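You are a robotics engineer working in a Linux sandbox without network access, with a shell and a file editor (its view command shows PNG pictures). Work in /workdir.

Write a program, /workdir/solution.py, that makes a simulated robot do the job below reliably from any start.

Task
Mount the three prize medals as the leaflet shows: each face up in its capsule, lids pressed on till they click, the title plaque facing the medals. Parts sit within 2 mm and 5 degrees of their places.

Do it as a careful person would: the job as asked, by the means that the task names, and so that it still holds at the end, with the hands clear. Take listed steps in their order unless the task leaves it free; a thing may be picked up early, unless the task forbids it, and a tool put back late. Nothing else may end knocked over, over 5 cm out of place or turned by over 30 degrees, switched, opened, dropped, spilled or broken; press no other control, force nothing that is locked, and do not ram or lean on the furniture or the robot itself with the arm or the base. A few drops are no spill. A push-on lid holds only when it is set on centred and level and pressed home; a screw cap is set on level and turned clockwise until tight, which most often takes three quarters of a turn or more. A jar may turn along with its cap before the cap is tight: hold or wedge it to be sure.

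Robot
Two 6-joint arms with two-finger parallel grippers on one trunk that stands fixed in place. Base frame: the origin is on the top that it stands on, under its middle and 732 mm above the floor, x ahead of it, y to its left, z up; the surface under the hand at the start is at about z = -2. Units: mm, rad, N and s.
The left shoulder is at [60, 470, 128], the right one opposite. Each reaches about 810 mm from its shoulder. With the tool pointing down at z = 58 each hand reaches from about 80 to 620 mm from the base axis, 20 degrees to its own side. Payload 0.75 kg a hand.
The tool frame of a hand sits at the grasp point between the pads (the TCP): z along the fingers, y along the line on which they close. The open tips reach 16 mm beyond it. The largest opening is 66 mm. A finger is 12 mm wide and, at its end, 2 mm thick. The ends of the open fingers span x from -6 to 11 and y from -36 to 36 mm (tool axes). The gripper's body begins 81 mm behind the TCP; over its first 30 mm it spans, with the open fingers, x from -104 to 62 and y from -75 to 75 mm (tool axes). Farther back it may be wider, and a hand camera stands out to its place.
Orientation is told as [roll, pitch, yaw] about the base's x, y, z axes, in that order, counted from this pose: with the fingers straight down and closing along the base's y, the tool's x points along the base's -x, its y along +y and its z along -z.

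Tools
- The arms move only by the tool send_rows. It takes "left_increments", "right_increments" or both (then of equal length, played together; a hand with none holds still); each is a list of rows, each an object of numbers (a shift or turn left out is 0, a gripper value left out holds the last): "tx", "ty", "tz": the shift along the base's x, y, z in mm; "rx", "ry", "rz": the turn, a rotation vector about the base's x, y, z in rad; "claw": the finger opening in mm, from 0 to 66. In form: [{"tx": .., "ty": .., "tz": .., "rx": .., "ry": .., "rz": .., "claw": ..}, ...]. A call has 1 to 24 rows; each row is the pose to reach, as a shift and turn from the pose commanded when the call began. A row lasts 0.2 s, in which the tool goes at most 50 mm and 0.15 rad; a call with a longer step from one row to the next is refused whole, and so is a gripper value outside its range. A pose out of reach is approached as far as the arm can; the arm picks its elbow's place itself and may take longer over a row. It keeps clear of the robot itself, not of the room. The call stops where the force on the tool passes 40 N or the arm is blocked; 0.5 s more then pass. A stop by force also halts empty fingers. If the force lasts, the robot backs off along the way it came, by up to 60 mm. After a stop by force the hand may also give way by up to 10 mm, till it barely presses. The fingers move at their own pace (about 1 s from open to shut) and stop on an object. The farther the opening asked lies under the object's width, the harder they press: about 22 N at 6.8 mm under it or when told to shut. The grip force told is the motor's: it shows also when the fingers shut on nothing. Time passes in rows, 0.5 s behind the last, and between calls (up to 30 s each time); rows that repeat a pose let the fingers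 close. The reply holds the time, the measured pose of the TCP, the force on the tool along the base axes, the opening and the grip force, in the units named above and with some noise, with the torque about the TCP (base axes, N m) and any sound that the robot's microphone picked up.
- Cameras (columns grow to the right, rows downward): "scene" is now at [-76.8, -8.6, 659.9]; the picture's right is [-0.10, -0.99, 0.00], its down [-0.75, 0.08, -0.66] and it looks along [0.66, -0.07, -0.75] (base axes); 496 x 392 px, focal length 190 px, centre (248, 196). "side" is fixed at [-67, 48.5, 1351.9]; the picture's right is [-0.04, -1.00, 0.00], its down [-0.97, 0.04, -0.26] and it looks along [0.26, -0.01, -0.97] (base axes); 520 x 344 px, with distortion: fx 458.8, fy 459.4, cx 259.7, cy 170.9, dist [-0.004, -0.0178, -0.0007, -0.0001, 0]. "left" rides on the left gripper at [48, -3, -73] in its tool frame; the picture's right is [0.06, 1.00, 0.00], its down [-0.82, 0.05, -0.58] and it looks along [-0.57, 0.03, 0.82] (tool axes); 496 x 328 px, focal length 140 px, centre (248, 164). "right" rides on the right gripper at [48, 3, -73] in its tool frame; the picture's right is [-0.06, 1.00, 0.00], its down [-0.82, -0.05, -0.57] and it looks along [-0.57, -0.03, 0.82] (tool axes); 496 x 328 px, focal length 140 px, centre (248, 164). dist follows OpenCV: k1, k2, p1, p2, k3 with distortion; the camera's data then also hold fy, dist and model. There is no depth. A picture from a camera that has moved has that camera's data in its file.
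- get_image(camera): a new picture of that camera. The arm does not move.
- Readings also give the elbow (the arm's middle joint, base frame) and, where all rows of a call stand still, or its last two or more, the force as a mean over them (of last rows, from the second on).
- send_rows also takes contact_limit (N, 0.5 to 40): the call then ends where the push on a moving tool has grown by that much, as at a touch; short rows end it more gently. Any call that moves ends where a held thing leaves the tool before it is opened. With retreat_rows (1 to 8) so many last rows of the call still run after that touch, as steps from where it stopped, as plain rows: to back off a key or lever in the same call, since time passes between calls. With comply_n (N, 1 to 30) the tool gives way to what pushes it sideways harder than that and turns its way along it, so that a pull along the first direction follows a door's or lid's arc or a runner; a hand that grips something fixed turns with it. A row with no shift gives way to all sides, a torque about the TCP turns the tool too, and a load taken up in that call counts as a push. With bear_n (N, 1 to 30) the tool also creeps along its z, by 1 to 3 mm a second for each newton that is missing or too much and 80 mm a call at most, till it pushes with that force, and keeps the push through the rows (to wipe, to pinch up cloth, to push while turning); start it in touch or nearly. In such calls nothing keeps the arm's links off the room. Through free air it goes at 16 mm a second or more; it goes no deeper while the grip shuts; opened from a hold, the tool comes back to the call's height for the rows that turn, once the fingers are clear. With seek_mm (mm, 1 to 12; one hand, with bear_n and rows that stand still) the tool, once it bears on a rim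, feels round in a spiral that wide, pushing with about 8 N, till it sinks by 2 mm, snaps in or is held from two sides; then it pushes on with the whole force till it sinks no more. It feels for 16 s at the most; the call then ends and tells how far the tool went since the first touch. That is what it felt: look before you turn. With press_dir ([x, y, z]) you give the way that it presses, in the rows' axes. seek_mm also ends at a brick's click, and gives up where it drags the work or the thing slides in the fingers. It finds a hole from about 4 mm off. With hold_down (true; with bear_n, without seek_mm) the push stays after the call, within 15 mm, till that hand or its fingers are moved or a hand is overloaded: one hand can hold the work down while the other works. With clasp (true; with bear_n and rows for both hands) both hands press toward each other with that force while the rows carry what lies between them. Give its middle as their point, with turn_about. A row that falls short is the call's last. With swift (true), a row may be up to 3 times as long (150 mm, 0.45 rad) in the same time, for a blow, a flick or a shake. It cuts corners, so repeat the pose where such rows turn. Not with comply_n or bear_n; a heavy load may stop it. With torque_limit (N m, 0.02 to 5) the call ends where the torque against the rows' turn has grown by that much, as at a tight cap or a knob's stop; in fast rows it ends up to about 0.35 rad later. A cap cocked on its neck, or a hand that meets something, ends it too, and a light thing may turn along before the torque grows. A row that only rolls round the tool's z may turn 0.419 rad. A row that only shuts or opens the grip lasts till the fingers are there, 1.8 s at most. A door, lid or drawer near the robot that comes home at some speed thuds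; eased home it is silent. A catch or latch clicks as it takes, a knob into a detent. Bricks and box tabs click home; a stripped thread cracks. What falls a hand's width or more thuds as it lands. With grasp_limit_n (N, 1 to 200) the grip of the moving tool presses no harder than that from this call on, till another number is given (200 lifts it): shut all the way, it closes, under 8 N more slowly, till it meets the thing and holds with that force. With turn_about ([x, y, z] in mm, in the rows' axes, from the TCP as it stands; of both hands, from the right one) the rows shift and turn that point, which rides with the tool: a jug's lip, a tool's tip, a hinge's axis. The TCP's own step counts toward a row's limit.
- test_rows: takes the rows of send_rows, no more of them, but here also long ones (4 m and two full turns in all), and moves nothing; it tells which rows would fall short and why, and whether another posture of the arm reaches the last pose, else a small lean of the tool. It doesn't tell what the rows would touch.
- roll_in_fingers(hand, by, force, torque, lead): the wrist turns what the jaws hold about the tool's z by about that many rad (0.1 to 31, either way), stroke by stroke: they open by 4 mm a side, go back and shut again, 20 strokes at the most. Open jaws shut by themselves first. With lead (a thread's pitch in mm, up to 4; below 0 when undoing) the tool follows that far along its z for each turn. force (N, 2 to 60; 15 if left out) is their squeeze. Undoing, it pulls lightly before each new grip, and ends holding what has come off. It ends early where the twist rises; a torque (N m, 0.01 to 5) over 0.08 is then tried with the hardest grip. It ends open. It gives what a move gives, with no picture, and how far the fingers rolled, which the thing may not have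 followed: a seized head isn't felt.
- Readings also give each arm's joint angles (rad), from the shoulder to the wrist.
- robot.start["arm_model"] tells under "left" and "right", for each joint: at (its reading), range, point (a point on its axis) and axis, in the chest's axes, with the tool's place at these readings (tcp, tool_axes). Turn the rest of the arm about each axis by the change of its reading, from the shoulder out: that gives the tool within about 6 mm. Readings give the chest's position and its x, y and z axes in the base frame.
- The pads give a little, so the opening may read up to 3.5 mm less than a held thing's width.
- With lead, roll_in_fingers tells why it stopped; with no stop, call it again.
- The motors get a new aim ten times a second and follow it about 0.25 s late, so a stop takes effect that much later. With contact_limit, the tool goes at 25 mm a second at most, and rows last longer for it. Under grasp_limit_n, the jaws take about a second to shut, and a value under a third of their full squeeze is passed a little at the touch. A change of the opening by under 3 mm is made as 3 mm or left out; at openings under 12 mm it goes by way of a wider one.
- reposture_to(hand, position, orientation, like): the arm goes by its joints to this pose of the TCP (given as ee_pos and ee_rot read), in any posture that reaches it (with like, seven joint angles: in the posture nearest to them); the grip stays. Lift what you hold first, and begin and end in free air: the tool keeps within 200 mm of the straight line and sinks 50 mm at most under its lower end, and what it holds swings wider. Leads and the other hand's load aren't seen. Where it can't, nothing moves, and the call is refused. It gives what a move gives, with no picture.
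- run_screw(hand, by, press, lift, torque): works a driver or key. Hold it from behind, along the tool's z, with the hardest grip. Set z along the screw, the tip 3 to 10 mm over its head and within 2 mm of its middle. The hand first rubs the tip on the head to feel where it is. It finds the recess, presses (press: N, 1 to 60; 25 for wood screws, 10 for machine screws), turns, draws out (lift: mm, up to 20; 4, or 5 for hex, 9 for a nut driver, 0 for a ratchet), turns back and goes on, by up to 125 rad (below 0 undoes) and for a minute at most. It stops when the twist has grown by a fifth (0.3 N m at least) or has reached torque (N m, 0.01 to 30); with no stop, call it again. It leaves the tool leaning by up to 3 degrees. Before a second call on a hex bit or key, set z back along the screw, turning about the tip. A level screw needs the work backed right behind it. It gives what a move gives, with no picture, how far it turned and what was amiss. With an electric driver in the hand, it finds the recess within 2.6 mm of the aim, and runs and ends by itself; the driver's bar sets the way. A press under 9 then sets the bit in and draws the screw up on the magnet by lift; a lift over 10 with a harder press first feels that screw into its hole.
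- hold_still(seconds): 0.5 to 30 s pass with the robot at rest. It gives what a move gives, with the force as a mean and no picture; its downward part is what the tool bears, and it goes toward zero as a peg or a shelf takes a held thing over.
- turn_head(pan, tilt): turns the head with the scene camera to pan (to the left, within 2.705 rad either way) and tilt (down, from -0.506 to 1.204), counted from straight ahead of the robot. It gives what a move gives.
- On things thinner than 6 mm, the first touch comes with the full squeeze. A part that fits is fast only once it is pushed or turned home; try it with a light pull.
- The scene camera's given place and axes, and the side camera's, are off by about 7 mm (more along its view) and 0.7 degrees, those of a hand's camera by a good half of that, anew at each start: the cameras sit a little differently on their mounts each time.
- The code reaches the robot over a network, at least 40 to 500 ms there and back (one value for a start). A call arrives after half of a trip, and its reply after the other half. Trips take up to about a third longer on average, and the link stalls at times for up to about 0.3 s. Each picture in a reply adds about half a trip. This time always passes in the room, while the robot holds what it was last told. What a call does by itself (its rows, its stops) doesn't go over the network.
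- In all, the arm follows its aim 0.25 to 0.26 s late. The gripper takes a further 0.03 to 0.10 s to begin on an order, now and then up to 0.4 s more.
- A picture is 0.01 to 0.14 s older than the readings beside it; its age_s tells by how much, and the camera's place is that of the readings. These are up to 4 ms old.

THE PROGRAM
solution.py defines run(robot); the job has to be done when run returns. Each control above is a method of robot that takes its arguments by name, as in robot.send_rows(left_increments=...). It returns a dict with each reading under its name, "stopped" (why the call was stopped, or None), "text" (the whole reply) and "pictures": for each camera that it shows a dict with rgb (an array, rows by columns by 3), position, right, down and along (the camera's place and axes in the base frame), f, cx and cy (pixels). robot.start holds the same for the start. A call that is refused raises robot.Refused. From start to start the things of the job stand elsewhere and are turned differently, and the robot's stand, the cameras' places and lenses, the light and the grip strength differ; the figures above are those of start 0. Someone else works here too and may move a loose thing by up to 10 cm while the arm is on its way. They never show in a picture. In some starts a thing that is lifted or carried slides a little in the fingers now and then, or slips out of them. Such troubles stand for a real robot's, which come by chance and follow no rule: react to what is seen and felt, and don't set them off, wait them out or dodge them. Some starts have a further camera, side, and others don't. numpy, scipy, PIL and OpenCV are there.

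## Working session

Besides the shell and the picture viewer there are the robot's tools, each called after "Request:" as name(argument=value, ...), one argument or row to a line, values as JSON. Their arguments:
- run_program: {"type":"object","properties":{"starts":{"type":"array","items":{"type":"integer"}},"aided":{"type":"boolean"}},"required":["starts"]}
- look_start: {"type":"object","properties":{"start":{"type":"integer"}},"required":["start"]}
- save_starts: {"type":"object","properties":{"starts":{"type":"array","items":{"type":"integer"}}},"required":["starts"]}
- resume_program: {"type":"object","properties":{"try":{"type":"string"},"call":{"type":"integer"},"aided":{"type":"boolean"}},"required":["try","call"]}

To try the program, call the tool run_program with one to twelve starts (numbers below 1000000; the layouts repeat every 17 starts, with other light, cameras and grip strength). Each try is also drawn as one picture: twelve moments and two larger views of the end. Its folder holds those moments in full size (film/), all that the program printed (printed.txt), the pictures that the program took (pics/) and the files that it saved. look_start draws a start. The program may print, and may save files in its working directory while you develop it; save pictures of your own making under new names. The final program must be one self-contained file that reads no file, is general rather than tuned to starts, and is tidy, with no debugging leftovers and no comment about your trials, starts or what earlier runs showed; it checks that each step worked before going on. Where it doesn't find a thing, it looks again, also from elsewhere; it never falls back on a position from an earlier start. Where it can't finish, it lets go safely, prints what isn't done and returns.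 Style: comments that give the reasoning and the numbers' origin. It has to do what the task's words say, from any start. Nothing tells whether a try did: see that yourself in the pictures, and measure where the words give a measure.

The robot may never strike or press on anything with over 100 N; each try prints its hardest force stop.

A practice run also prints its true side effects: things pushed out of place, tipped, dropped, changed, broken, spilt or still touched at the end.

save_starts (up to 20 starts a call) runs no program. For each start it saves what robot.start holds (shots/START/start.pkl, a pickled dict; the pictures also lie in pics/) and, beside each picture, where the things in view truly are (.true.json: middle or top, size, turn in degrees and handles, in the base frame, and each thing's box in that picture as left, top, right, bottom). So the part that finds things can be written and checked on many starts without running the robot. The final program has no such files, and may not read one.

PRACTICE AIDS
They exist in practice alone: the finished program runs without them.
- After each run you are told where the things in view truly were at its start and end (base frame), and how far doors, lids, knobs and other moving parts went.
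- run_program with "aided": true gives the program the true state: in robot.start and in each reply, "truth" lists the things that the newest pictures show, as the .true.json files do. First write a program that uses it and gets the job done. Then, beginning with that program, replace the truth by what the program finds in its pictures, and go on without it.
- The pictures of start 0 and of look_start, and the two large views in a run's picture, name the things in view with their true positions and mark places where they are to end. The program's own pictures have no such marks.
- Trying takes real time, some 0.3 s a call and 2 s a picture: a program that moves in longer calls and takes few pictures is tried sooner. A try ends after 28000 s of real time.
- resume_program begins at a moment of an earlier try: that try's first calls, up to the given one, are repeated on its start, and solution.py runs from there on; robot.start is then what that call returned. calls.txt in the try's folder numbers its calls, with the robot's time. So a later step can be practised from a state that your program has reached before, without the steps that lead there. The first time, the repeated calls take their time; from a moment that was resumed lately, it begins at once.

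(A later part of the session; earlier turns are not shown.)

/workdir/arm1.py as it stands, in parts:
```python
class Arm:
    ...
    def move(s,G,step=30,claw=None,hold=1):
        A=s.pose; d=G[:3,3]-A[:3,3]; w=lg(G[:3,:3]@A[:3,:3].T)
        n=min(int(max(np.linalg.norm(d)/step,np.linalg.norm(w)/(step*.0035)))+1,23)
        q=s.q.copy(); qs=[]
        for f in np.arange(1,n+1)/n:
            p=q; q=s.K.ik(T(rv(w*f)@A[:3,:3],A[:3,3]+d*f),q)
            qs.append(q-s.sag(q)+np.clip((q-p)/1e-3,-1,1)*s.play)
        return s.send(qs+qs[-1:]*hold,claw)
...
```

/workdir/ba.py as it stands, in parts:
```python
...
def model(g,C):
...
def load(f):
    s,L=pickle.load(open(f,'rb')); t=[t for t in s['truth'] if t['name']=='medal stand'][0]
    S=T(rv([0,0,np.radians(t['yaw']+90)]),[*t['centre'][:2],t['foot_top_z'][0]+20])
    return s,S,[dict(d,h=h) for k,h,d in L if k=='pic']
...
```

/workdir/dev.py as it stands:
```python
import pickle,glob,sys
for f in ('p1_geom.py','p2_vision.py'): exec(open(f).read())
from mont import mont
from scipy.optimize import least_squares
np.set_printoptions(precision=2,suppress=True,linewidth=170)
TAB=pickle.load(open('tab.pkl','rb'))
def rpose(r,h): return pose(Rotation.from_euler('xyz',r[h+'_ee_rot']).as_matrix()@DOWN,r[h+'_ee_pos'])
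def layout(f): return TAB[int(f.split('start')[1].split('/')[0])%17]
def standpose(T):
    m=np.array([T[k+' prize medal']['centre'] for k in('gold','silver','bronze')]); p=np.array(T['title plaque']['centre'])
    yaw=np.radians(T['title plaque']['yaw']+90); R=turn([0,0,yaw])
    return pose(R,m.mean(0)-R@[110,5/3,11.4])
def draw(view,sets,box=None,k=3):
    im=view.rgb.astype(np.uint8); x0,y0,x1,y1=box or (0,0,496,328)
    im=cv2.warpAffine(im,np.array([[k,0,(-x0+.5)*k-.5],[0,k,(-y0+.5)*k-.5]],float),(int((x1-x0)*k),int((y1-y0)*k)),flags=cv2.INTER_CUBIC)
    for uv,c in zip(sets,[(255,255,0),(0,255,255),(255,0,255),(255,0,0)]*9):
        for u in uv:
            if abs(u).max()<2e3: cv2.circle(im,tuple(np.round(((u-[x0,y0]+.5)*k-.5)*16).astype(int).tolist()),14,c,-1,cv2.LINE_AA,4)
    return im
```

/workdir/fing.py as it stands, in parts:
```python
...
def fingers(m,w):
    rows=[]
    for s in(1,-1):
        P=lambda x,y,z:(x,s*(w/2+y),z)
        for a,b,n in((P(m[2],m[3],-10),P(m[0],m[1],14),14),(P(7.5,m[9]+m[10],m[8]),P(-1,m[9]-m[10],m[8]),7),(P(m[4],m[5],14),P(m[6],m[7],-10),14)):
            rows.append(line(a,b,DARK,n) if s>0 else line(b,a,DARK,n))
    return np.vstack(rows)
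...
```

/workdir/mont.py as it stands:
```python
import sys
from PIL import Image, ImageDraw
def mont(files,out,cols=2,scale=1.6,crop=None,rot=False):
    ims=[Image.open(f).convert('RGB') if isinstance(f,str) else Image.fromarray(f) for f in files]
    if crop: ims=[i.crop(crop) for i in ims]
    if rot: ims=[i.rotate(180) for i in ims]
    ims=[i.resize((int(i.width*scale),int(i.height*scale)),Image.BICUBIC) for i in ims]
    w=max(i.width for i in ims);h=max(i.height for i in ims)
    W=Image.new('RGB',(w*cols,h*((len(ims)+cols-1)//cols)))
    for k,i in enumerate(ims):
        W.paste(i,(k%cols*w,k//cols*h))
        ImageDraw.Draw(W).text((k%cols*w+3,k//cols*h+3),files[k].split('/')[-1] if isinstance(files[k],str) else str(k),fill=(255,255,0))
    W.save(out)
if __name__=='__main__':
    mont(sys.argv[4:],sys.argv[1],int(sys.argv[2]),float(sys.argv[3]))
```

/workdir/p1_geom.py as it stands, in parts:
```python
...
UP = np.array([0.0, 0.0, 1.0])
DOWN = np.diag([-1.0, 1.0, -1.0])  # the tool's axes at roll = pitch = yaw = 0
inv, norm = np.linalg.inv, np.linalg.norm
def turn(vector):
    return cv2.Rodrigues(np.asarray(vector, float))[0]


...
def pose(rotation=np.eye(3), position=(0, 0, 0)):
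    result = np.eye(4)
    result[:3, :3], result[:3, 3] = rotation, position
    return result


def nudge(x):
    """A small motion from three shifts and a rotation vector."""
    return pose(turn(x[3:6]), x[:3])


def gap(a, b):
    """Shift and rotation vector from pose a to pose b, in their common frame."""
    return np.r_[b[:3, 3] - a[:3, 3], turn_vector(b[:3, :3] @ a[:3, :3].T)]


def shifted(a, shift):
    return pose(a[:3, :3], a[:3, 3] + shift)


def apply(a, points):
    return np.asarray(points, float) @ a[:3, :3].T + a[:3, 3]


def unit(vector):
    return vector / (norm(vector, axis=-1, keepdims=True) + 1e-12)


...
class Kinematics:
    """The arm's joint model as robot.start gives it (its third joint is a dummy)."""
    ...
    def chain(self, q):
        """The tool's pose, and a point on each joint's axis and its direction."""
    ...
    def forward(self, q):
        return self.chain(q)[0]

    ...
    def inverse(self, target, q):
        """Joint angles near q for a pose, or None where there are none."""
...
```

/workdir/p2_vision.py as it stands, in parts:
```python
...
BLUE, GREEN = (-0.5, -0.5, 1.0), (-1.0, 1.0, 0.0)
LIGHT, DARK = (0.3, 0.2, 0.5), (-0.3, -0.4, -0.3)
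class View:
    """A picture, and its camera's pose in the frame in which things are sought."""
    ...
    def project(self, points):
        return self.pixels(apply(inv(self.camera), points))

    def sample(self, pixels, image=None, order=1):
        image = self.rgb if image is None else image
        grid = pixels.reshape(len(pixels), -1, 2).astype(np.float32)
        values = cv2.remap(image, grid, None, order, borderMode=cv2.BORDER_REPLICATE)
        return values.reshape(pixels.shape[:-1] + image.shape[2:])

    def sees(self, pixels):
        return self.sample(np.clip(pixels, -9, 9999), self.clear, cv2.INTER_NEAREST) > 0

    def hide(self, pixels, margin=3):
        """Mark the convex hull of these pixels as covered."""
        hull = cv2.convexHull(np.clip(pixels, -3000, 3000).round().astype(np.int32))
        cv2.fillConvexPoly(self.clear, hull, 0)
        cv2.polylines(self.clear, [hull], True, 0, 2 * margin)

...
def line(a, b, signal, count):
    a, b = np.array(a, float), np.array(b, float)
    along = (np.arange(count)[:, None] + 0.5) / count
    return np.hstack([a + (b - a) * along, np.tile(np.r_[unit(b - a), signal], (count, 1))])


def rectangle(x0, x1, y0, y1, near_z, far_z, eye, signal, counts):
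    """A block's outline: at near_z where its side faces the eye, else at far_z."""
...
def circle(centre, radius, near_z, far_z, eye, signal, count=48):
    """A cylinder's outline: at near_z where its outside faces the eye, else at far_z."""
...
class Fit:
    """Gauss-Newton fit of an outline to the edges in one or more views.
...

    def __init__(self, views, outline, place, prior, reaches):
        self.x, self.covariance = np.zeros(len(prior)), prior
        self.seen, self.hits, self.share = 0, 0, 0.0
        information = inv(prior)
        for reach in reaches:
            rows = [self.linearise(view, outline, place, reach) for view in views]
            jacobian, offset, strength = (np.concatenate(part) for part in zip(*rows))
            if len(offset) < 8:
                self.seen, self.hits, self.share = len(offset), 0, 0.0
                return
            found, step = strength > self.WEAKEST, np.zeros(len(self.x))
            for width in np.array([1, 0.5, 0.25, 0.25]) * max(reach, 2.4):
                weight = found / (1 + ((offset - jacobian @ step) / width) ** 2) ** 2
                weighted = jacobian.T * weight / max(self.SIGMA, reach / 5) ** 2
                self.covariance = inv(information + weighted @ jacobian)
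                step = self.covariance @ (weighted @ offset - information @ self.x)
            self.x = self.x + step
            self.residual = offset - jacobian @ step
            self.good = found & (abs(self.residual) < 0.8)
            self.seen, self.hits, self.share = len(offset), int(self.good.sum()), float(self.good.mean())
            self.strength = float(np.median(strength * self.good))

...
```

View /workdir/v/a.png

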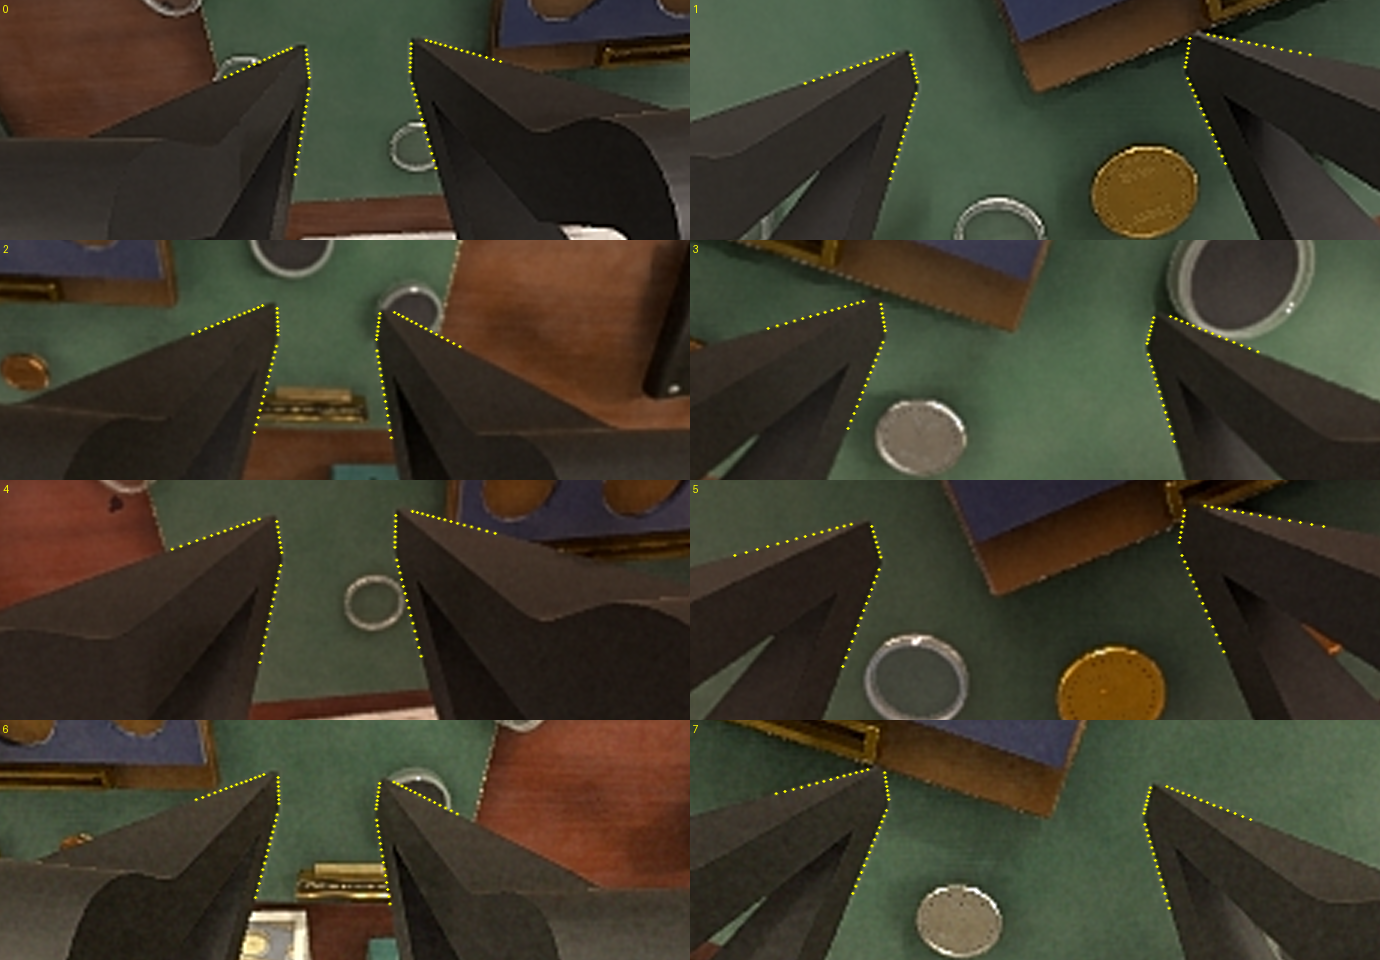

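```bash
cd /workdir
cat > p3_arm.py <<'E'


class Arm:
    SIGMA = np.array([0.012, 0.015, 0.015, 0.04, 0.04, 0.06] + [4, 4, 8] + [0.007] * 3
                     + [10, 10, 10, 0.02] + [0.0005, 0.0007, 0.0007, 0.002, 0.004, 0.002])
    BAND = np.array([3.5, 12, 5, 3, 3.5, 4.5]) * 1e-3
    SAG = np.array([0, 35e-6, 42e-6, 0, 0, 0])

    def __init__(self, robot, side):
        self.robot, self.side = robot, side
        self.model = Kinematics(robot.start, side)
        self.q = np.array(robot.start[side + "_joint angles"])[Kinematics.JOINTS]
        self.read(robot.start)
        self.mount = inv(self.model.forward(self.q)) @ View(robot.start["pictures"][side]).camera
        self.base, self.state, self.covariance = np.eye(4), np.zeros(22), np.diag(self.SIGMA ** 2)

    def read(self, reply):
        self.reply = reply
        rotation = Rotation.from_euler("xyz", reply[self.side + "_ee_rot"]).as_matrix() @ DOWN
        angles = np.array(reply[self.side + "_joint angles"])[Kinematics.JOINTS]
        self.q = self.model.inverse(pose(rotation, reply[self.side + "_ee_pos"]), angles)
        self.width = reply[self.side + "_gripper_width"]

    def sag(self, q):
        _, points, axes = self.model.chain(q)
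        return self.SAG * (np.cross(points[4] - points, -UP) * axes).sum(1)

    def sync(self, q):
        target = self.model.forward(q)
        self.read(self.robot.reposture_to(
            hand=self.side, position=target[:3, 3].tolist(), like=np.insert(q, 2, 0).tolist(),
            orientation=Rotation.from_matrix(target[:3, :3] @ DOWN).as_euler("xyz").tolist()))
        self.command = q

    def send(self, commands, claw=None, **options):
        origin = self.model.forward(self.command)
        rows = [dict(zip(("tx", "ty", "tz", "rx", "ry", "rz"), gap(origin, self.model.forward(q)).tolist()))
                for q in commands]
        if claw is not None:
            rows = [dict(row, claw=float(claw)) for row in rows]
        self.read(self.robot.send_rows(**{self.side + "_increments": rows}, **options))
        self.command = commands[-1]
E
cat > t_run.py <<'E'
import pickle
def run(robot):
    LOG=[]
    for side,sg in(('right',-1),('left',1)):
        a=Arm(robot,side)
        for r,ang in ((530,1.1),(400,.8),(230,.6)):
            T=pose(turn([0,0,-sg*ang])@DOWN,[60+r*np.cos(ang),sg*(470-r*np.sin(ang)),110])
            qt=a.model.inverse(T,a.q); a.sync(qt-a.sag(qt))
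            for mode in range(3):
                off=np.zeros(6)
                up=a.model.inverse(shifted(T,[0,0,8]),qt)-qt
                d=-np.sign(up); d[[0,3,5]]=1
                back=-d*np.maximum(abs(up),[.008,.012,.012,.012,.015,.015]) if mode else up-np.array([.008,0,0,.012,0,.015])
                for it in range(5):
                    end=qt-a.sag(qt)+off
                    n=(3,3,1)[mode]
                    rows=[end+back-d*a.BAND]*2+[end+back*f+d*a.BAND for f in 1-np.arange(1,n+1)/n]+[end+d*a.BAND]*2
                    a.send(rows); e=gap(T,a.model.forward(a.q)); q1=a.q
                    e2=None
                    if it==4:
                        a.send([end+d*a.BAND*[0,.5,0,0,0,0]]*2); e2=gap(T,a.model.forward(a.q))
                        a.send([end+np.array([0,a.BAND[1]+f*6/r,0,0,0,0]) for f in(.33,.66,1,1)]); e2=(e2,gap(T,a.model.forward(a.q)))
                    LOG.append((side,r,ang*-sg,mode,it,e,q1-qt,e2)); off+=(qt-q1)*(1 if it<1 else .7)
        a.sync(a.model.inverse(pose(DOWN,[290,sg*430,240]),a.q))
    pickle.dump(LOG,open('log.pkl','wb'))
E
cat p1_geom.py p2_vision.py p3_arm.py t_run.py > solution.py
```

```text
(no output)
```

Request:
run_program(
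  starts=[1],
)

```text
start 1: the program ran to its end; ended at 237 s after 134 calls; force stops 0; side effects: none; picture: runs/010_start1/film.png
truly, at the start (base frame, mm): small capsule cup middle [173.0, 211.0, 6.0], turned -27.0 degrees; bronze prize medal middle [371.0, -68.0, 16.0], turned -92.0 degrees; large capsule cup middle [331.0, 191.0, 13.0], turned -10.0 degrees; gold prize medal middle [368.0, -158.0, 16.0], turned -92.0 degrees; medium capsule cup middle [253.0, 256.0, 9.0], turned -89.0 degrees; silver prize medal middle [374.0, 27.0, 16.0], turned -92.0 degrees; title plaque middle [401.0, 146.0, 21.0], turned -92.0 degrees; small capsule lid middle [332.0, -234.0, 9.0], turned 131.0 degrees; large capsule lid middle [204.0, -383.0, 6.0], turned 56.0 degrees; medium capsule lid middle [170.0, -241.0, 7.0], turned 43.0 degrees; postage printer print key middle [546.0, -439.0, 121.0], slid to -0.0 (shut 0.0, open 3.0); postage printer middle [558.0, -439.0, 53.0], turned -92.0 degrees; numbering press knob middle [273.0, -640.0, 66.0], turned to -0.0 degrees (shut 0.0, open 18.0); sleeve heat sealer bar middle [591.0, 270.0, 87.0], turned to -0.0 degrees (shut 0.0, open 24.0); numbering press middle [277.0, -640.0, 34.0], turned -92.0 degrees; library seal press lever middle [288.0, 510.0, 124.0], turned to -0.0 degrees (shut 0.0, open 26.0)
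truly, at the end (base frame, mm): small capsule cup middle [173.0, 211.0, 6.0], turned -27.0 degrees; bronze prize medal middle [371.0, -68.0, 16.0], turned -92.0 degrees; large capsule cup middle [331.0, 191.0, 13.0], turned -10.0 degrees; gold prize medal middle [368.0, -158.0, 16.0], turned -92.0 degrees; medium capsule cup middle [253.0, 256.0, 9.0], turned -89.0 degrees; silver prize medal middle [374.0, 27.0, 16.0], turned -92.0 degrees; title plaque middle [401.0, 146.0, 21.0], turned -92.0 degrees; small capsule lid middle [332.0, -234.0, 9.0], turned 131.0 degrees; large capsule lid middle [204.0, -383.0, 6.0], turned 56.0 degrees; medium capsule lid middle [170.0, -241.0, 7.0], turned 43.0 degrees; library seal press lever middle [288.0, 510.0, 124.0], turned to -0.0 degrees (shut 0.0, open 26.0); library seal press seal die middle [315.0, 509.0, 50.0], slid to -0.0 (shut 0.0, open 16.0); library seal press middle [315.0, 509.0, 41.0], turned -92.0 degrees; numbering press knob middle [273.0, -640.0, 66.0], turned to -0.0 degrees (shut 0.0, open 18.0); postage printer print key middle [546.0, -439.0, 121.0], slid to -0.0 (shut 0.0, open 3.0); coin counting bank zero key middle [527.0, 557.0, 71.0], slid to -0.0 (shut 0.0, open 3.0)
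truly, parts that move: postage printer print key slides from 0 (shut) to 3 (open) mm: -0 at the start, -0 to -0 on the way, -0 at the end; numbering press knob turns from 0 (shut) to 18 (open) degrees: -0 at the start, -0 to -0 on the way, -0 at the end; sleeve heat sealer bar turns from 0 (shut) to 24 (open) degrees: -0 at the start, -0 to -0 on the way, -0 at the end; library seal press lever turns from 0 (shut) to 26 (open) degrees: -0 at the start, -0 to -0 on the way, -0 at the end; library seal press seal die slides from 0 (shut) to 16 (open) mm: -0 at the start, -0 to -0 on the way, -0 at the end; coin counting bank zero key slides from 0 (shut) to 3 (open) mm: -0 at the start, -0 to -0 on the way, -0 at the end
```

```bash
cd /workdir && cat > t.py <<'E'
exec(open('dev.py').read())
np.set_printoptions(precision=1)
L=pickle.load(open(sorted(glob.glob('runs/*/log.pkl'))[-1],'rb'))
for side,r,ang,mode,it,e,dq,e2 in L:
    R=turn([0,0,-ang])
    if it==0: print('\n',side[0],r,mode,end=' ')
    print(R@e[:3],end='')
    if e2: print(' |',R@(e2[0]-e)[:3],R@(e2[1]-e2[0])[:3],end='')
print()
for side,r,ang,mode,it,e,dq,e2 in L[:15]: print(mode,dq*1e3)
E
python3 t.py
```

```text
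 r 530 0 [ 1.9 -0.3  0.3][ 0.2  0.4 -0.2][-0.2  0.1 -0.1][-1.5  0.2 -1.6][ 1.  -0.6  1.9] | [-0.9  0.1 -0.2] [-0.4 -1.4 -7.7]
 r 530 1 [ 1.7 -0.3  1. ][-0.2  0.8 -1.3][ 0.1 -1.   1.3][-0.3  0.2 -0.8][ 0.3  0.7 -1. ] | [-0.5 -0.  -0.2] [ 0.2 -0.6 -3.5]
 r 530 2 [1.5 1.  0.7][-0.3 -0.2  1.1][ 0.1 -0.4 -0.1][-0.2 -0.6 -0.5][-0.3  0.2  0.3] | [-1.2 -0.1 -0.3] [ 0.   0.4 -7.2]
 r 400 0 [ 2.6 -0.3 -0.2][-0.4  0.1  0.2][-0.5 -0.5  0.6][0.6 0.4 0.3][-0.   0.5 -0.5] | [ 0.4  0.3 -0.1] [-0.4  0.3 -5.1]
 r 400 1 [2.5 0.1 0.3][-0.3 -0.9  0.5][ 0.4 -0.2  0. ][-0.4  0.6 -0.3][-0.2  0.1  0. ] | [-1.6  0.   0. ] [ 0.4 -0.1 -6.7]
 r 400 2 [ 2.2 -0.7 -0.3][-0.  -0.3  0.7][-0.6  0.4  0.1][-0.1 -0.3  0.2][ 0.3 -0.4  0.2] | [-0.8  0.  -0.1] [-0.4  0.1 -7.3]
 r 230 0 [ 2.4  0.3 -0.1][-0.  -0.3  0.4][ 0.5 -0.3  0.1][-0.5 -0.2 -0.3][-0.4  0.   0.5] | [-1.1  1.  -0.2] [-0.8 -0.2 -6.4]
 r 230 1 [ 2.2 -0.5  0.2][-0.1  1.   0.8][-0.2 -0.1  0.2][ 0.2 -0.2 -0.2][ 0.4 -0.2 -0.9] | [-1.2  0.1  0.2] [-0.7  0.5 -6.3]
 r 230 2 [1.9 0.8 0.2][-0.3  0.2  0.5][ 0.9 -0.6  0.1][ 0.3 -0.2  0.1][ 0.1  0.2 -0.2] | [-1.1 -0.8  0.1] [-0.1 -0.  -6.6]
 l 530 0 [ 1.5 -0.4 -0.3][ 0.6  0.  -1.3][0.  0.5 1.2][-0.2 -0.9 -0.3][-0.7  0.6  0.3] | [-1.3 -0.1  0.2] [ 2.  -0.2 -4.5]
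 l 530 1 [ 1.3 -1.  -2. ][-0.3  1.1  2. ][0.6 0.4 0.4][-0.3  0.3 -1.6][-0.2 -1.1  0.5] | [-1.8  0.1 -0.1] [ 1.3 -0.2 -5. ]
 l 530 2 [ 1.3 -0.5 -0. ][-0.9  0.6  0.2][ 0.4  0.1 -0.2][-0.1 -0.7  1.4][ 0.1 -1.  -0.8] | [-0.4  0.   0. ] [ 0.6  0.5 -5.1]
 l 400 0 [ 1.8 -0.1 -0.3][-0.1  0.4  0.4][-0.2 -0.2 -0.6][-0.1 -0.7  0. ][0.1 0.2 1.4] | [ 0.4 -1.1 -0.5] [ 0.1  0.5 -5.3]
 l 400 1 [2.3 0.  0.2][-0.2 -0.2 -0.1][-0.8  0.7 -0.6][-0.1 -0.   0.9][-0.   0.  -0.4] | [-1.3 -0.1 -0.3] [ 0.5  0.1 -5.3]
 l 400 2 [3.2 0.4 0.2][-0.7 -0.2 -0.1][-0.4 -0.2 -0.5][-0.3  0.3  0.2][0.3 0.2 0.6] | [-0.4 -0.1 -0. ] [ 0.6  0.3 -5.5]
 l 230 0 [ 1.7 -1.1 -0.1][0.5 0.5 0.6][ 0.1  0.3 -0.4][-0.1  0.4  0.5][ 0.5  0.2 -0. ] | [-0.1  0.1  0. ] [-0.4  0.4 -5.7]
 l 230 1 [ 2.2 -0.6 -0.4][0.2 1.2 0.3][-0.3 -0.3  0.6][0.2 0.4 0.2][-0.2 -1.7 -0.7] | [-0.4  0.3 -0.1] [-0.4  0.7 -4.7]
 l 230 2 [1.4 0.4 0.7][0.6 0.1 0. ][-0.1 -1.9 -0.9][-0.4 -0.   0.1][ 0.2 -0.2 -0.2] | [-0.9  0.4 -0. ] [-0.9  0.  -6.3]
0 [ 0.6  3.1 -6.5 -3.  -2.6 -2.2]
0 [-1.1  3.7 -5.8  5.   5.2  2.6]
0 [ 1.  -2.8  5.3 -2.  -4.5  1.1]
0 [ 0.5 -0.1  5.5  0.   1.6  0.5]
0 [-2.6 -2.2 -2.4  4.  -2.4 -1.9]
1 [ -1.3   4.7 -11.7   2.    4.   -0.4]
1 [ 3.4 -2.5  8.7 -5.  -8.2  2.7]
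1 [-2.5  0.1 -4.5  2.   4.4 -2.7]
1 [ 1.5 -2.8  7.7 -3.  -6.9  0.7]
1 [-0.6  4.3 -4.4  5.   3.  -1.9]
2 [ 1.1 -2.6  2.3  2.  -9.7 -2.1]
2 [-0.8  0.3 -4.3  1.   5.9  5.1]
2 [-0.7  2.6 -4.2 -0.   3.6 -3.7]
2 [-2.   1.2 -0.5  2.   1.3 -7.1]
2 [ 2.3 -3.1  4.6 -5.  -3.4  4.6]
```

```bash
cd /workdir
python3 - <<'E'
s=open('p2_vision.py').read()
s=s.replace("def __init__(self, views, outline, place, prior, reaches):\n        self.x, self.covariance = np.zeros(len(prior)), prior",
"def __init__(self, views, outline, place, prior, reaches, start=0.0):\n        self.x, self.covariance = np.zeros(len(prior)) + start, prior")
s+='''

# Sizes in mm, in the stand's frame: its origin lies on the board under the stand's
# middle, x points to the slot, y to the left. They were measured from close pictures.
BOARD = (-79.0, 168.5, -309.0, 309.0)
TABLE_Z, FLOOR_Z, FELT_Z = -14.0, 16.0, 21.3
FELT = (-46.3, 27.3, -114.5, 114.5)
SOCKETS = {"small": (-10.4, 76.0), "large": (-10.4, 0.0), "medium": (-10.4, -78.0)}
SOCKET_RADII = {"small": 19.6, "large": 26.6, "medium": 23.1}


def stand_outline(eye):
    sockets = [circle(SOCKETS[size], SOCKET_RADII[size], FELT_Z, FLOOR_Z, eye, -np.array(BLUE), 36)
               for size in SOCKETS]
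    return np.vstack([rectangle(*FELT, FLOOR_Z, FELT_Z, eye, BLUE, (12, 38)),
                      rectangle(*BOARD, 0, 0, eye, GREEN, (16, 40))] + sockets)


def finger_outline(width):
    """Outer edge, end and inner edge of both fingers in the tool's frame."""
    edges = [((13.5, 12.65, -10), (8.42, 2.74, 14), 14), ((7.5, 0, 15.5), (-1, 0, 15.5), 7),
             ((-1.98, 0.04, 14), (-10.88, 2.57, -10), 14)]
    rows = []
    for a, b, count in edges:
        a, b = np.add(a, (0, width / 2, 0)), np.add(b, (0, width / 2, 0))
        rows += [line(a, b, DARK, count), line(b * (1, -1, 1), a * (1, -1, 1), DARK, count)]
    return np.vstack(rows)


def find_stand(view):
    """The stand's pose in the base frame from the scene camera, or None."""
    def place(x):
        return pose(turn((0, 0, x[3])), x[:3] + (300, 0, 10))

    prior = np.diag([300, 300, 8, 0.3]) ** 2
    fits = [Fit([view], stand_outline, lambda x, view: inv(view.camera) @ place(x), prior, (10, 6, 4, 2), (x, y, 0, 0))
            for x in range(-120, 121, 40) for y in range(-200, 201, 50)]
    best = max(fits, key=lambda fit: fit.hits)
    return place(best.x), best.share
'''
open('p2_vision.py','w').write(s)
E
cat > t.py <<'E'
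exec(open('dev.py').read())
import time
for f in sorted(glob.glob('shots/*/start.pkl')):
    s=pickle.load(open(f,'rb')); S=standpose(TAB[int(f.split('/')[1])%17]); t=time.time()
    A,sh=find_stand(View(s['pictures']['scene'])); g=gap(S,A); print(f.split('/')[1],g[:3],'%.1f deg share %.2f  %.1fs'%(g[5]*57.3,sh,time.time()-t))
E
python3 t.py
```

```text
0 [-7.11  8.99  6.83] 0.2 deg share 0.83  1.3s
1 [-0.9   2.66  7.99] 1.1 deg share 0.87  1.4s
10 [-7.95  6.02  1.23] 0.2 deg share 0.83  1.2s
1000 [-4.86  2.46  2.07] 0.3 deg share 0.93  1.2s
11 [  3.5   -4.93 -18.12] 1.5 deg share 0.79  1.3s
12 [  3.33  -6.36 -13.48] -0.3 deg share 0.94  1.3s
13 [-16.57   2.58   3.04] -0.2 deg share 0.86  1.3s
14 [-7.05 -1.45 -2.54] 0.4 deg share 0.91  1.2s
15 [-9.33  7.86  7.02] 0.1 deg share 0.78  1.3s
16 [-6.78 -4.78 -6.84] -0.5 deg share 0.91  1.2s
17 [ -2.65 -13.13  -3.04] 0.7 deg share 0.92  1.3s
18 [ 5.24  1.93 -3.75] -0.6 deg share 0.87  1.3s
2 [-2.02 -8.41 -3.34] 0.4 deg share 0.90  1.2s
2001 [  1.8    2.66 -11.48] -0.4 deg share 0.88  1.8s
3 [  6.2    5.74 -10.63] -0.7 deg share 0.91  1.3s
34 [ 4.74 -8.41 -1.11] 1.2 deg share 0.89  1.3s
35 [-3.25  6.88 13.73] -0.3 deg share 0.86  1.3s
4 [-0.11  1.3   9.79] -0.7 deg share 0.94  1.3s
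5 [11.68 -8.64 -8.86] 0.5 deg share 0.91  1.2s
50003 [ -6.87 -11.82   4.92] -0.5 deg share 0.88  1.3s
6 [5.05 0.69 0.3 ] -0.9 deg share 0.86  1.2s
7 [  9.52 -10.11  11.7 ] 0.0 deg share 0.84  1.2s
777777 [-4.32  6.09  4.71] 0.4 deg share 0.93  1.3s
8 [9.68 0.07 7.08] 0.4 deg share 0.88  1.2s
9 [-4.58  7.03  2.31] 0.3 deg share 0.94  1.2s
```

```bash
cd /workdir && cat > p3_arm.py <<'E'


class Arm:
    """One arm with its camera. All poses are true ones, in the stand's frame.

    The readings are off by degrees, so a Kalman filter learns the errors from the
    pictures. Its state: six joint offsets, the camera's seat on the hand (6), the
    base against the stand (4), and each joint's play, which is new after every move.
    """

    SIGMA = np.array([0.012, 0.015, 0.015, 0.04, 0.04, 0.06] + [4, 4, 8] + [0.007] * 3
                     + [10, 10, 10, 0.02] + [0.0007, 0.001, 0.001, 0.002, 0.004, 0.002])
    # Measured in free air: a joint stops short of its command by BAND (rad), and
    # shoulder and elbow give way by SAG (rad per mm of lever to the wrist).
    BAND = np.array([3.5, 11, 3, 3, 2.5, 4.5]) * 1e-3
    SAG = np.array([0, 35e-6, 42e-6, 0, 0, 0])

    def __init__(self, robot, side):
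        self.robot, self.side = robot, side
        self.model = Kinematics(robot.start, side)
        self.read(robot.start)
        self.nominal_mount = inv(self.model.forward(self.q)) @ View(robot.start["pictures"][side]).camera
        self.base, self.state, self.covariance = np.eye(4), np.zeros(22), np.diag(self.SIGMA ** 2)

    def read(self, reply):
        """Joint angles from the readings, each weighted by its noise."""
        self.reply, self.width = reply, reply[self.side + "_gripper_width"]
        q = np.array(reply[self.side + "_joint angles"])[Kinematics.JOINTS]
        rotation = Rotation.from_euler("xyz", reply[self.side + "_ee_rot"]).as_matrix() @ DOWN
        tool, jacobian = self.model.jacobian(q)
        weights = np.repeat([1 / 0.1, 1 / 0.003], 3)
        error = gap(tool, pose(rotation, reply[self.side + "_ee_pos"])) * weights
        self.q = q + np.linalg.lstsq(np.vstack([jacobian * weights[:, None], np.eye(6) / 0.001]),
                                     np.r_[error, np.zeros(6)], rcond=None)[0]

    def frame(self, state):
        return pose(turn((0, 0, state[15])), state[12:15]) @ self.base

    def mount(self, state):
        return self.nominal_mount @ nudge(state[6:12])

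    def tool(self, q=None, state=None):
        q, state = self.q if q is None else q, self.state if state is None else state
        return self.frame(state) @ self.model.forward(q + state[:6] + state[16:])

    def joints(self, target, near=None):
        """The joint readings at which the tool truly has this pose."""
        q = self.model.inverse(inv(self.frame(self.state)) @ target, self.q if near is None else near)
        return None if q is None else q - self.state[:6] - self.state[16:]

    def picture(self):
        view = View(self.robot.get_image(camera=self.side)["pictures"][self.side])
        return self.tag(view)

    def tag(self, view):
        view.q, view.width = self.model.inverse(view.camera @ inv(self.nominal_mount), self.q), self.width
        return view

    def fit_mount(self, views):
        """Find the camera's seat from the outline of the open fingers."""
        rows, view = finger_outline(views[0].width), views[0]
        darkness = np.mean([np.log(view.rgb + 10) @ np.float32(DARK) for view in views], 0)
        points = apply(inv(self.nominal_mount), rows[:, :3])
        along = unit(view.pixels(apply(inv(self.nominal_mount), rows[:, :3] + rows[:, 3:6])) - view.pixels(points))
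        inward = along[:, ::-1] * (1, -1)
        shifts = np.mgrid[-10:10.1:0.75, -10:10.1:0.75, -21:21.1:1.5].reshape(3, -1).T
        pixels = view.pixels(points - shifts[:, None])
        contrast = view.sample(pixels + inward, darkness) - view.sample(pixels - inward, darkness)
        start = np.zeros(22)
        start[6:9] = shifts[np.clip(contrast, -0.1, 0.3).mean(1).argmax()]
        fit = Fit(views, lambda eye: rows, lambda x, view: inv(self.mount(x)), self.covariance, (3, 2, 2), start)
        if fit.share > 0.5:
            self.state, self.covariance = fit.x, fit.covariance
        return fit

    def locate(self, view, covered=()):
        """Correct the filter by the stand's edges in a view, and give the view its true pose."""
        self.state[16:], self.covariance[16:], self.covariance[:, 16:] = 0, 0, 0
        self.covariance[16:, 16:] = np.diag(self.SIGMA[16:] ** 2)
        self.covariance[:6, :6] += np.eye(6) * 0.0004 ** 2
        mount = self.mount(self.state)
        for side in (1, -1):
            finger = view.pixels(apply(inv(mount), [(x, side * (view.width / 2 + y), z) for x, y, z in
                                                    ((8.5, 0, 15.5), (-1.5, 0, 15.5), (-20, 4, -35))]))
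            edge = 248 + side * 300
            view.hide(np.vstack([finger, (edge, finger[0, 1] + 20), (edge, 400), (finger[2, 0], 400)]), 2)
        view.camera = self.tool(view.q) @ mount
        for points in covered:
            view.hide(view.project(points), 2)

        def place(x, view):
            return inv(self.tool(view.q, self.state + x) @ self.mount(self.state + x))

        if self.covariance[5, 5] < 0.03 ** 2:
            fit = Fit([view], stand_outline, place, self.covariance, (8, 4, 2, 2))
        else:
            starts = np.random.default_rng(0).multivariate_normal(np.zeros(22), self.covariance, 12)
            fit = max((Fit([view], stand_outline, place, self.covariance, (24, 16, 8, 4, 2, 2), start)
                       for start in starts), key=lambda fit: fit.hits)
        view.fit = fit
        view.located = fit.hits > 25 and fit.share > 0.5
        if view.located:
            self.state, self.covariance = self.state + fit.x, fit.covariance
        view.tool = self.tool(view.q)
        view.camera = view.tool @ self.mount(self.state)
        return view.located

    def sag(self, q):
        _, points, axes = self.model.chain(q)
        return self.SAG * (np.cross(points[4] - points, -UP) * axes).sum(1)

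    def sync(self, q):
        target = self.model.forward(q)
        self.read(self.robot.reposture_to(
            hand=self.side, position=target[:3, 3].tolist(), like=np.insert(q, 2, 0).tolist(),
            orientation=Rotation.from_matrix(target[:3, :3] @ DOWN).as_euler("xyz").tolist()))
        self.command = q

    def send(self, commands, claw=None, **options):
        origin = self.model.forward(self.command)
        rows = [dict(zip(("tx", "ty", "tz", "rx", "ry", "rz"), gap(origin, self.model.forward(q)).tolist()))
                for q in commands]
        if claw is not None:
            rows = [dict(row, claw=float(claw)) for row in rows]
        self.read(self.robot.send_rows(**{self.side + "_increments": rows}, **options))
        self.command = commands[-1]
E
cat >> dev.py <<'E'
exec(open('p3_arm.py').read())
class Fake:
    def __init__(s,start): s.start=start
E
cat > cal.py <<'E'
exec(open('dev.py').read())
import time
OUT={}
for f in sorted(glob.glob('runs/00[79]*/log.pkl')):
    s,L=pickle.load(open(f,'rb')); S,_=find_stand(View(s['pictures']['scene'])); St=standpose(layout(f))
    for h in('left','right'):
        a=Arm(Fake(s),h); a.base=inv(S); V=[]
        for k,hh,d in L:
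            if k=='pic' and hh==h: a.read(d['r']); v=a.tag(View(d['p'])); v.name=d['tag']; V.append(v)
        F=a.fit_mount([v for v in V if v.width>65][:4]); t=time.time(); o=[]
        for v in V:
            p=a.tool(v.q); ok=a.locate(v); o.append('%d/%.2f(%.1f)'%(v.fit.hits,v.fit.share,norm(gap(p,v.tool)[:3])))
        print(f[5:16],h,'%.2f'%F.share,a.state[6:9],a.state[:6]*57.3,gap(St,inv(a.frame(a.state)))[:3],'%.1fs'%(time.time()-t)); print('    ',' '.join(o[:16]))
        OUT[f,h]=V
pickle.dump({k:[dict(v.__dict__,fit=None,rgb=v.rgb.astype(np.uint8)) for v in V] for k,V in OUT.items()},open('cal.pkl','wb'))
E
python3 cal.py
```

```text
007_start0/ left 0.87 [-1.48 -1.16  5.03] [ 0.05  0.59  0.04 -0.92  1.16  3.59] [-2.69  1.21 -2.6 ] 1.2s
     100/0.83(14.6) 148/0.91(0.7) 195/0.93(0.4) 149/0.91(0.6) 135/0.94(0.7) 156/0.93(0.9) 180/0.91(0.4) 181/0.90(0.5) 206/0.92(0.2) 113/0.76(0.7) 88/0.92(0.5) 137/0.85(0.4) 217/0.88(0.3) 163/0.87(0.3) 190/0.94(0.4) 188/0.92(0.4)
007_start0/ right 0.91 [-1.07  0.8  -4.06] [ 0.32  0.71 -0.35 -0.55  1.67  4.22] [-5.7   0.7  -1.97] 1.1s
     131/0.91(8.7) 153/0.90(0.7) 144/0.88(1.0) 182/0.88(0.3) 172/0.89(1.1) 129/0.90(0.4) 234/0.97(0.5) 138/0.91(0.4) 231/0.97(0.5) 137/0.95(0.3) 132/0.93(0.4) 162/0.96(0.4) 191/0.89(0.7) 225/0.90(0.5) 130/0.74(0.5) 199/0.94(0.3)
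007_start3/ left 0.93 [ -0.41  -4.55 -10.15] [-0.11  0.39  0.07 -2.1   1.38  4.25] [ 0.42  4.89 -0.59] 1.0s
     112/0.96(20.2) 187/0.95(1.8) 225/0.95(0.1) 182/0.92(0.5) 162/0.92(0.6) 149/0.84(0.7) 205/0.90(0.7) 178/0.91(1.9) 230/0.94(1.1) 173/0.91(0.7) 95/0.92(0.1) 148/0.84(0.7) 218/0.91(0.3) 190/0.86(0.8) 178/0.89(0.8) 194/0.92(0.4)
007_start3/ right 0.88 [  3.33  -1.62 -12.66] [ 0.1   0.3   0.05 -1.69  1.16 -1.65] [-0.91 -1.88 -0.5 ] 1.2s
     147/0.91(15.7) 155/0.92(1.4) 167/0.91(1.0) 194/0.93(0.6) 164/0.87(2.1) 141/0.93(0.7) 191/0.95(0.4) 171/0.87(0.7) 181/0.89(0.8) 152/0.95(0.6) 218/0.94(0.7) 224/0.88(0.2) 178/0.85(1.3) 241/0.89(0.7) 141/0.85(0.6) 145/0.87(0.1)
009_start1/ left 0.94 [ 2.67 -0.71 -7.61] [-0.1  -0.3  -0.01 -0.23  0.48 -2.19] [0.53 1.45 5.  ] 0.7s
     42/1.00(5.4) 160/0.85(4.6) 228/0.89(2.0) 82/0.89(2.4) 176/0.87(0.6) 227/0.83(2.1) 214/0.80(1.0) 56/0.92(0.3) 31/0.94(0.7) 34/0.83(1.6) 28/0.80(1.2) 119/0.77(1.8) 82/0.73(0.6) 42/0.78(0.7)
009_start1/ right 0.88 [0.18 2.89 8.76] [-0.21 -0.48  0.31  4.71 -0.1  -1.64] [-9.21  6.02  2.77] 0.6s
     43/1.00(12.1) 185/0.87(7.6) 191/0.88(2.2) 73/0.85(3.0) 175/0.88(0.5) 109/0.89(1.9) 132/0.85(0.5) 122/0.79(1.1) 71/0.72(0.2) 39/0.95(2.2) 35/0.97(0.4) 221/0.86(1.2) 215/0.83(0.4)
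009_start15 left 0.91 [-0.89 -1.11  4.6 ] [ 0.14 -0.19  0.43 -0.36  0.22 -0.35] [-2.01  1.24  1.25] 0.6s
     36/0.92(10.4) 152/0.92(7.1) 220/0.87(1.8) 80/0.85(3.0) 170/0.93(0.7) 11/0.92(0.4) 10/0.77(0.0) 89/0.91(0.9) 56/0.98(0.5) 70/0.91(0.2) 28/0.78(0.2) 107/0.77(2.6) 48/0.62(0.4) 24/0.71(0.7)
009_start15 right 0.93 [-2.38  0.63 -1.04] [ 0.7  -0.28  0.48 -0.89 -2.35  1.68] [3.67 0.88 1.08] 0.8s
     39/1.00(9.0) 156/0.88(9.5) 221/0.86(0.5) 101/0.95(2.8) 177/0.89(0.5) 76/0.59(1.6) 92/0.59(0.5) 73/0.61(1.4) 40/0.56(0.5) 145/0.91(2.0) 115/0.86(0.2) 19/0.90(0.5) 14/0.93(0.0)
009_start9/ left 0.94 [ 3.05 -2.47 -5.38] [-0.17 -0.19 -0.07 -0.12  3.95  1.58] [-8.62  1.36  2.11] 0.6s
     38/0.93(19.9) 151/0.91(6.3) 230/0.92(1.6) 91/0.91(3.4) 170/0.93(1.5) 169/0.97(2.7) 150/0.91(1.7) 108/0.97(0.7) 94/0.93(0.3) 43/1.00(0.7) 36/0.97(1.2) 141/0.88(3.6) 77/0.75(0.3) 46/0.96(0.9)
009_start9/ right 0.87 [-4.51  3.94 -2.07] [ 0.04 -0.16  0.93  1.58  1.46  1.33] [-11.58   2.75  -2.87] 0.6s
     40/0.95(9.0) 166/0.87(8.2) 217/0.89(1.3) 92/0.98(2.3) 158/0.85(0.4) 82/0.66(1.4) 84/0.59(1.5) 68/0.63(1.6) 48/0.66(0.7) 49/0.84(1.1) 31/0.86(0.4) 63/0.81(0.6) 28/0.85(0.4)
```

```bash
cd /workdir && cat >> dev.py <<'E'
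def loadcal():
    O={}
    for k,V in pickle.load(open('cal.pkl','rb')).items():
        O[k]=[]
        for d in V:
            v=View.__new__(View); v.__dict__.update(d); v.rgb=v.rgb.astype(np.float32); O[k].append(v)
    return O
def crop(v,p,sets=(),half=42,size=380):
    u=v.project(np.array(p,float)); return draw(v,sets,(u[0]-half,u[1]-half,u[0]+half,u[1]+half),size/2/half)[:size-1,:size-1]
E
cat > t.py <<'E'
exec(open('dev.py').read())
O=loadcal(); ims=[]
for (f,h),V in O.items():
    if '009' not in f: continue
    T=layout(f); S=standpose(T)
    for v in V:
        if 'capsule' in v.name and v.tool[2,3]<75: ims.append(crop(v,apply(inv(S),T[v.name]['centre']),half=38,size=300)); print(len(ims)-1,v.name,T[v.name]['tilt'],end='; ')
mont(ims,'v/a.png',5,1)
E
python3 t.py
```

```text
0 small capsule cup 25; 1 large capsule cup 0; 2 medium capsule cup 29; 3 small capsule lid 0; 4 large capsule lid 22; 5 medium capsule lid 29; 6 small capsule cup 44; 7 large capsule cup 0; 8 medium capsule cup 0; 9 small capsule lid 0; 10 large capsule lid 12; 11 medium capsule lid 0; 12 small capsule cup 0; 13 large capsule cup 0; 14 medium capsule cup 0; 15 small capsule lid 0; 16 large capsule lid 18; 17 medium capsule lid 0; 
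```

View /workdir/v/a.png

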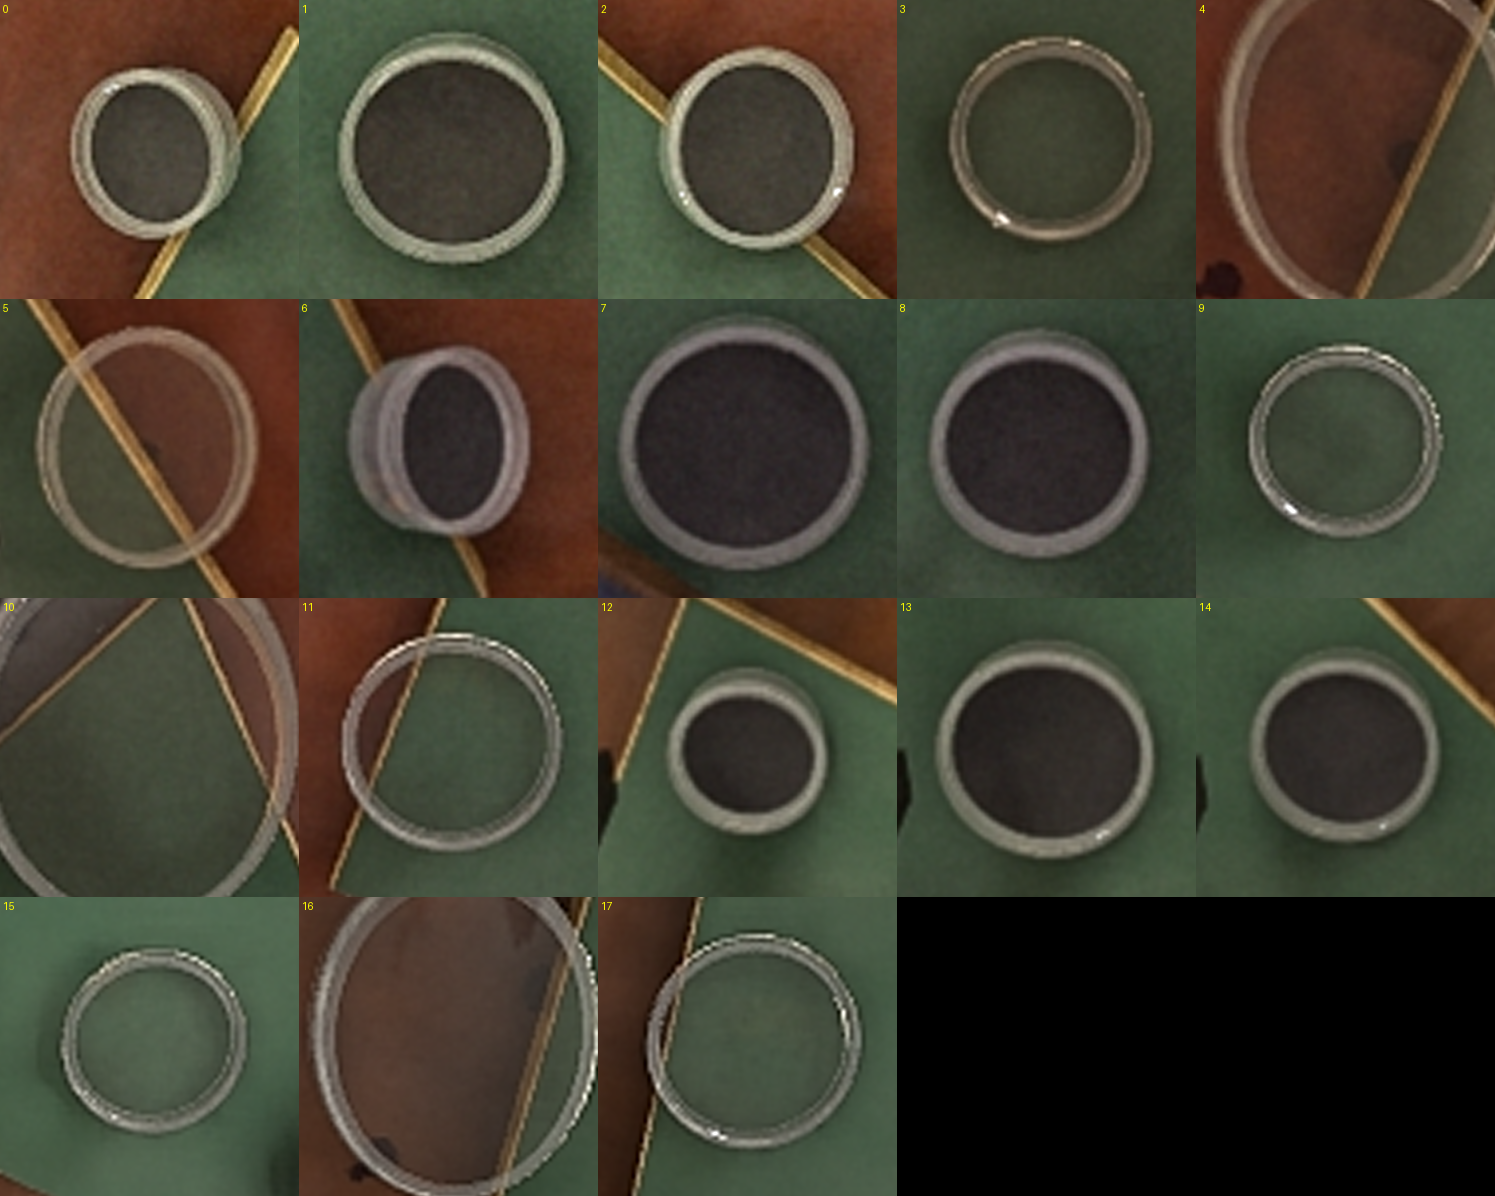

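```bash
cd /workdir && cat > t.py <<'E'
exec(open('dev.py').read())
O=loadcal(); ims=[]
for (f,h),V in O.items():
    if '009' not in f: continue
    T=layout(f); S=standpose(T)
    for v in V:
        if 'medal' in v.name: ims.append(crop(v,apply(inv(S),T[v.name]['centre']),half=25,size=250))
mont(ims[:6],'v/b.png',6,1); ims=[]
for (f,h),V in O.items():
    if '009' not in f or h!='left': continue
    T=layout(f); S=standpose(T); p=apply(inv(S),T['title plaque']['centre']); print(p)
    for v in (V[2],V[-1]): ims.append(crop(v,p,half=35 if v is V[2] else 55,size=375))
V=O['runs/007_start0/log.pkl','right']
for v in sorted(V,key=lambda v:norm(v.camera[:3,3]-[40,0,20])+1e3*(not v.sees(v.project(np.array([[40.,0,25]])))[0]))[:2]: ims.append(crop(v,[40,0,25],half=70,size=375))
mont(ims,'v/c.png',4,1); mont(['v/c.png','v/b.png'],'v/a.png',1,1)
from PIL import Image
Image.open('v/a.png').crop((0,0,1500,1000)).save('v/a.png')
E
python3 t.py
```

```text
[132.57 214.92  16.4 ]
[134.83 215.1   16.4 ]
[133.4  215.62  15.4 ]
```

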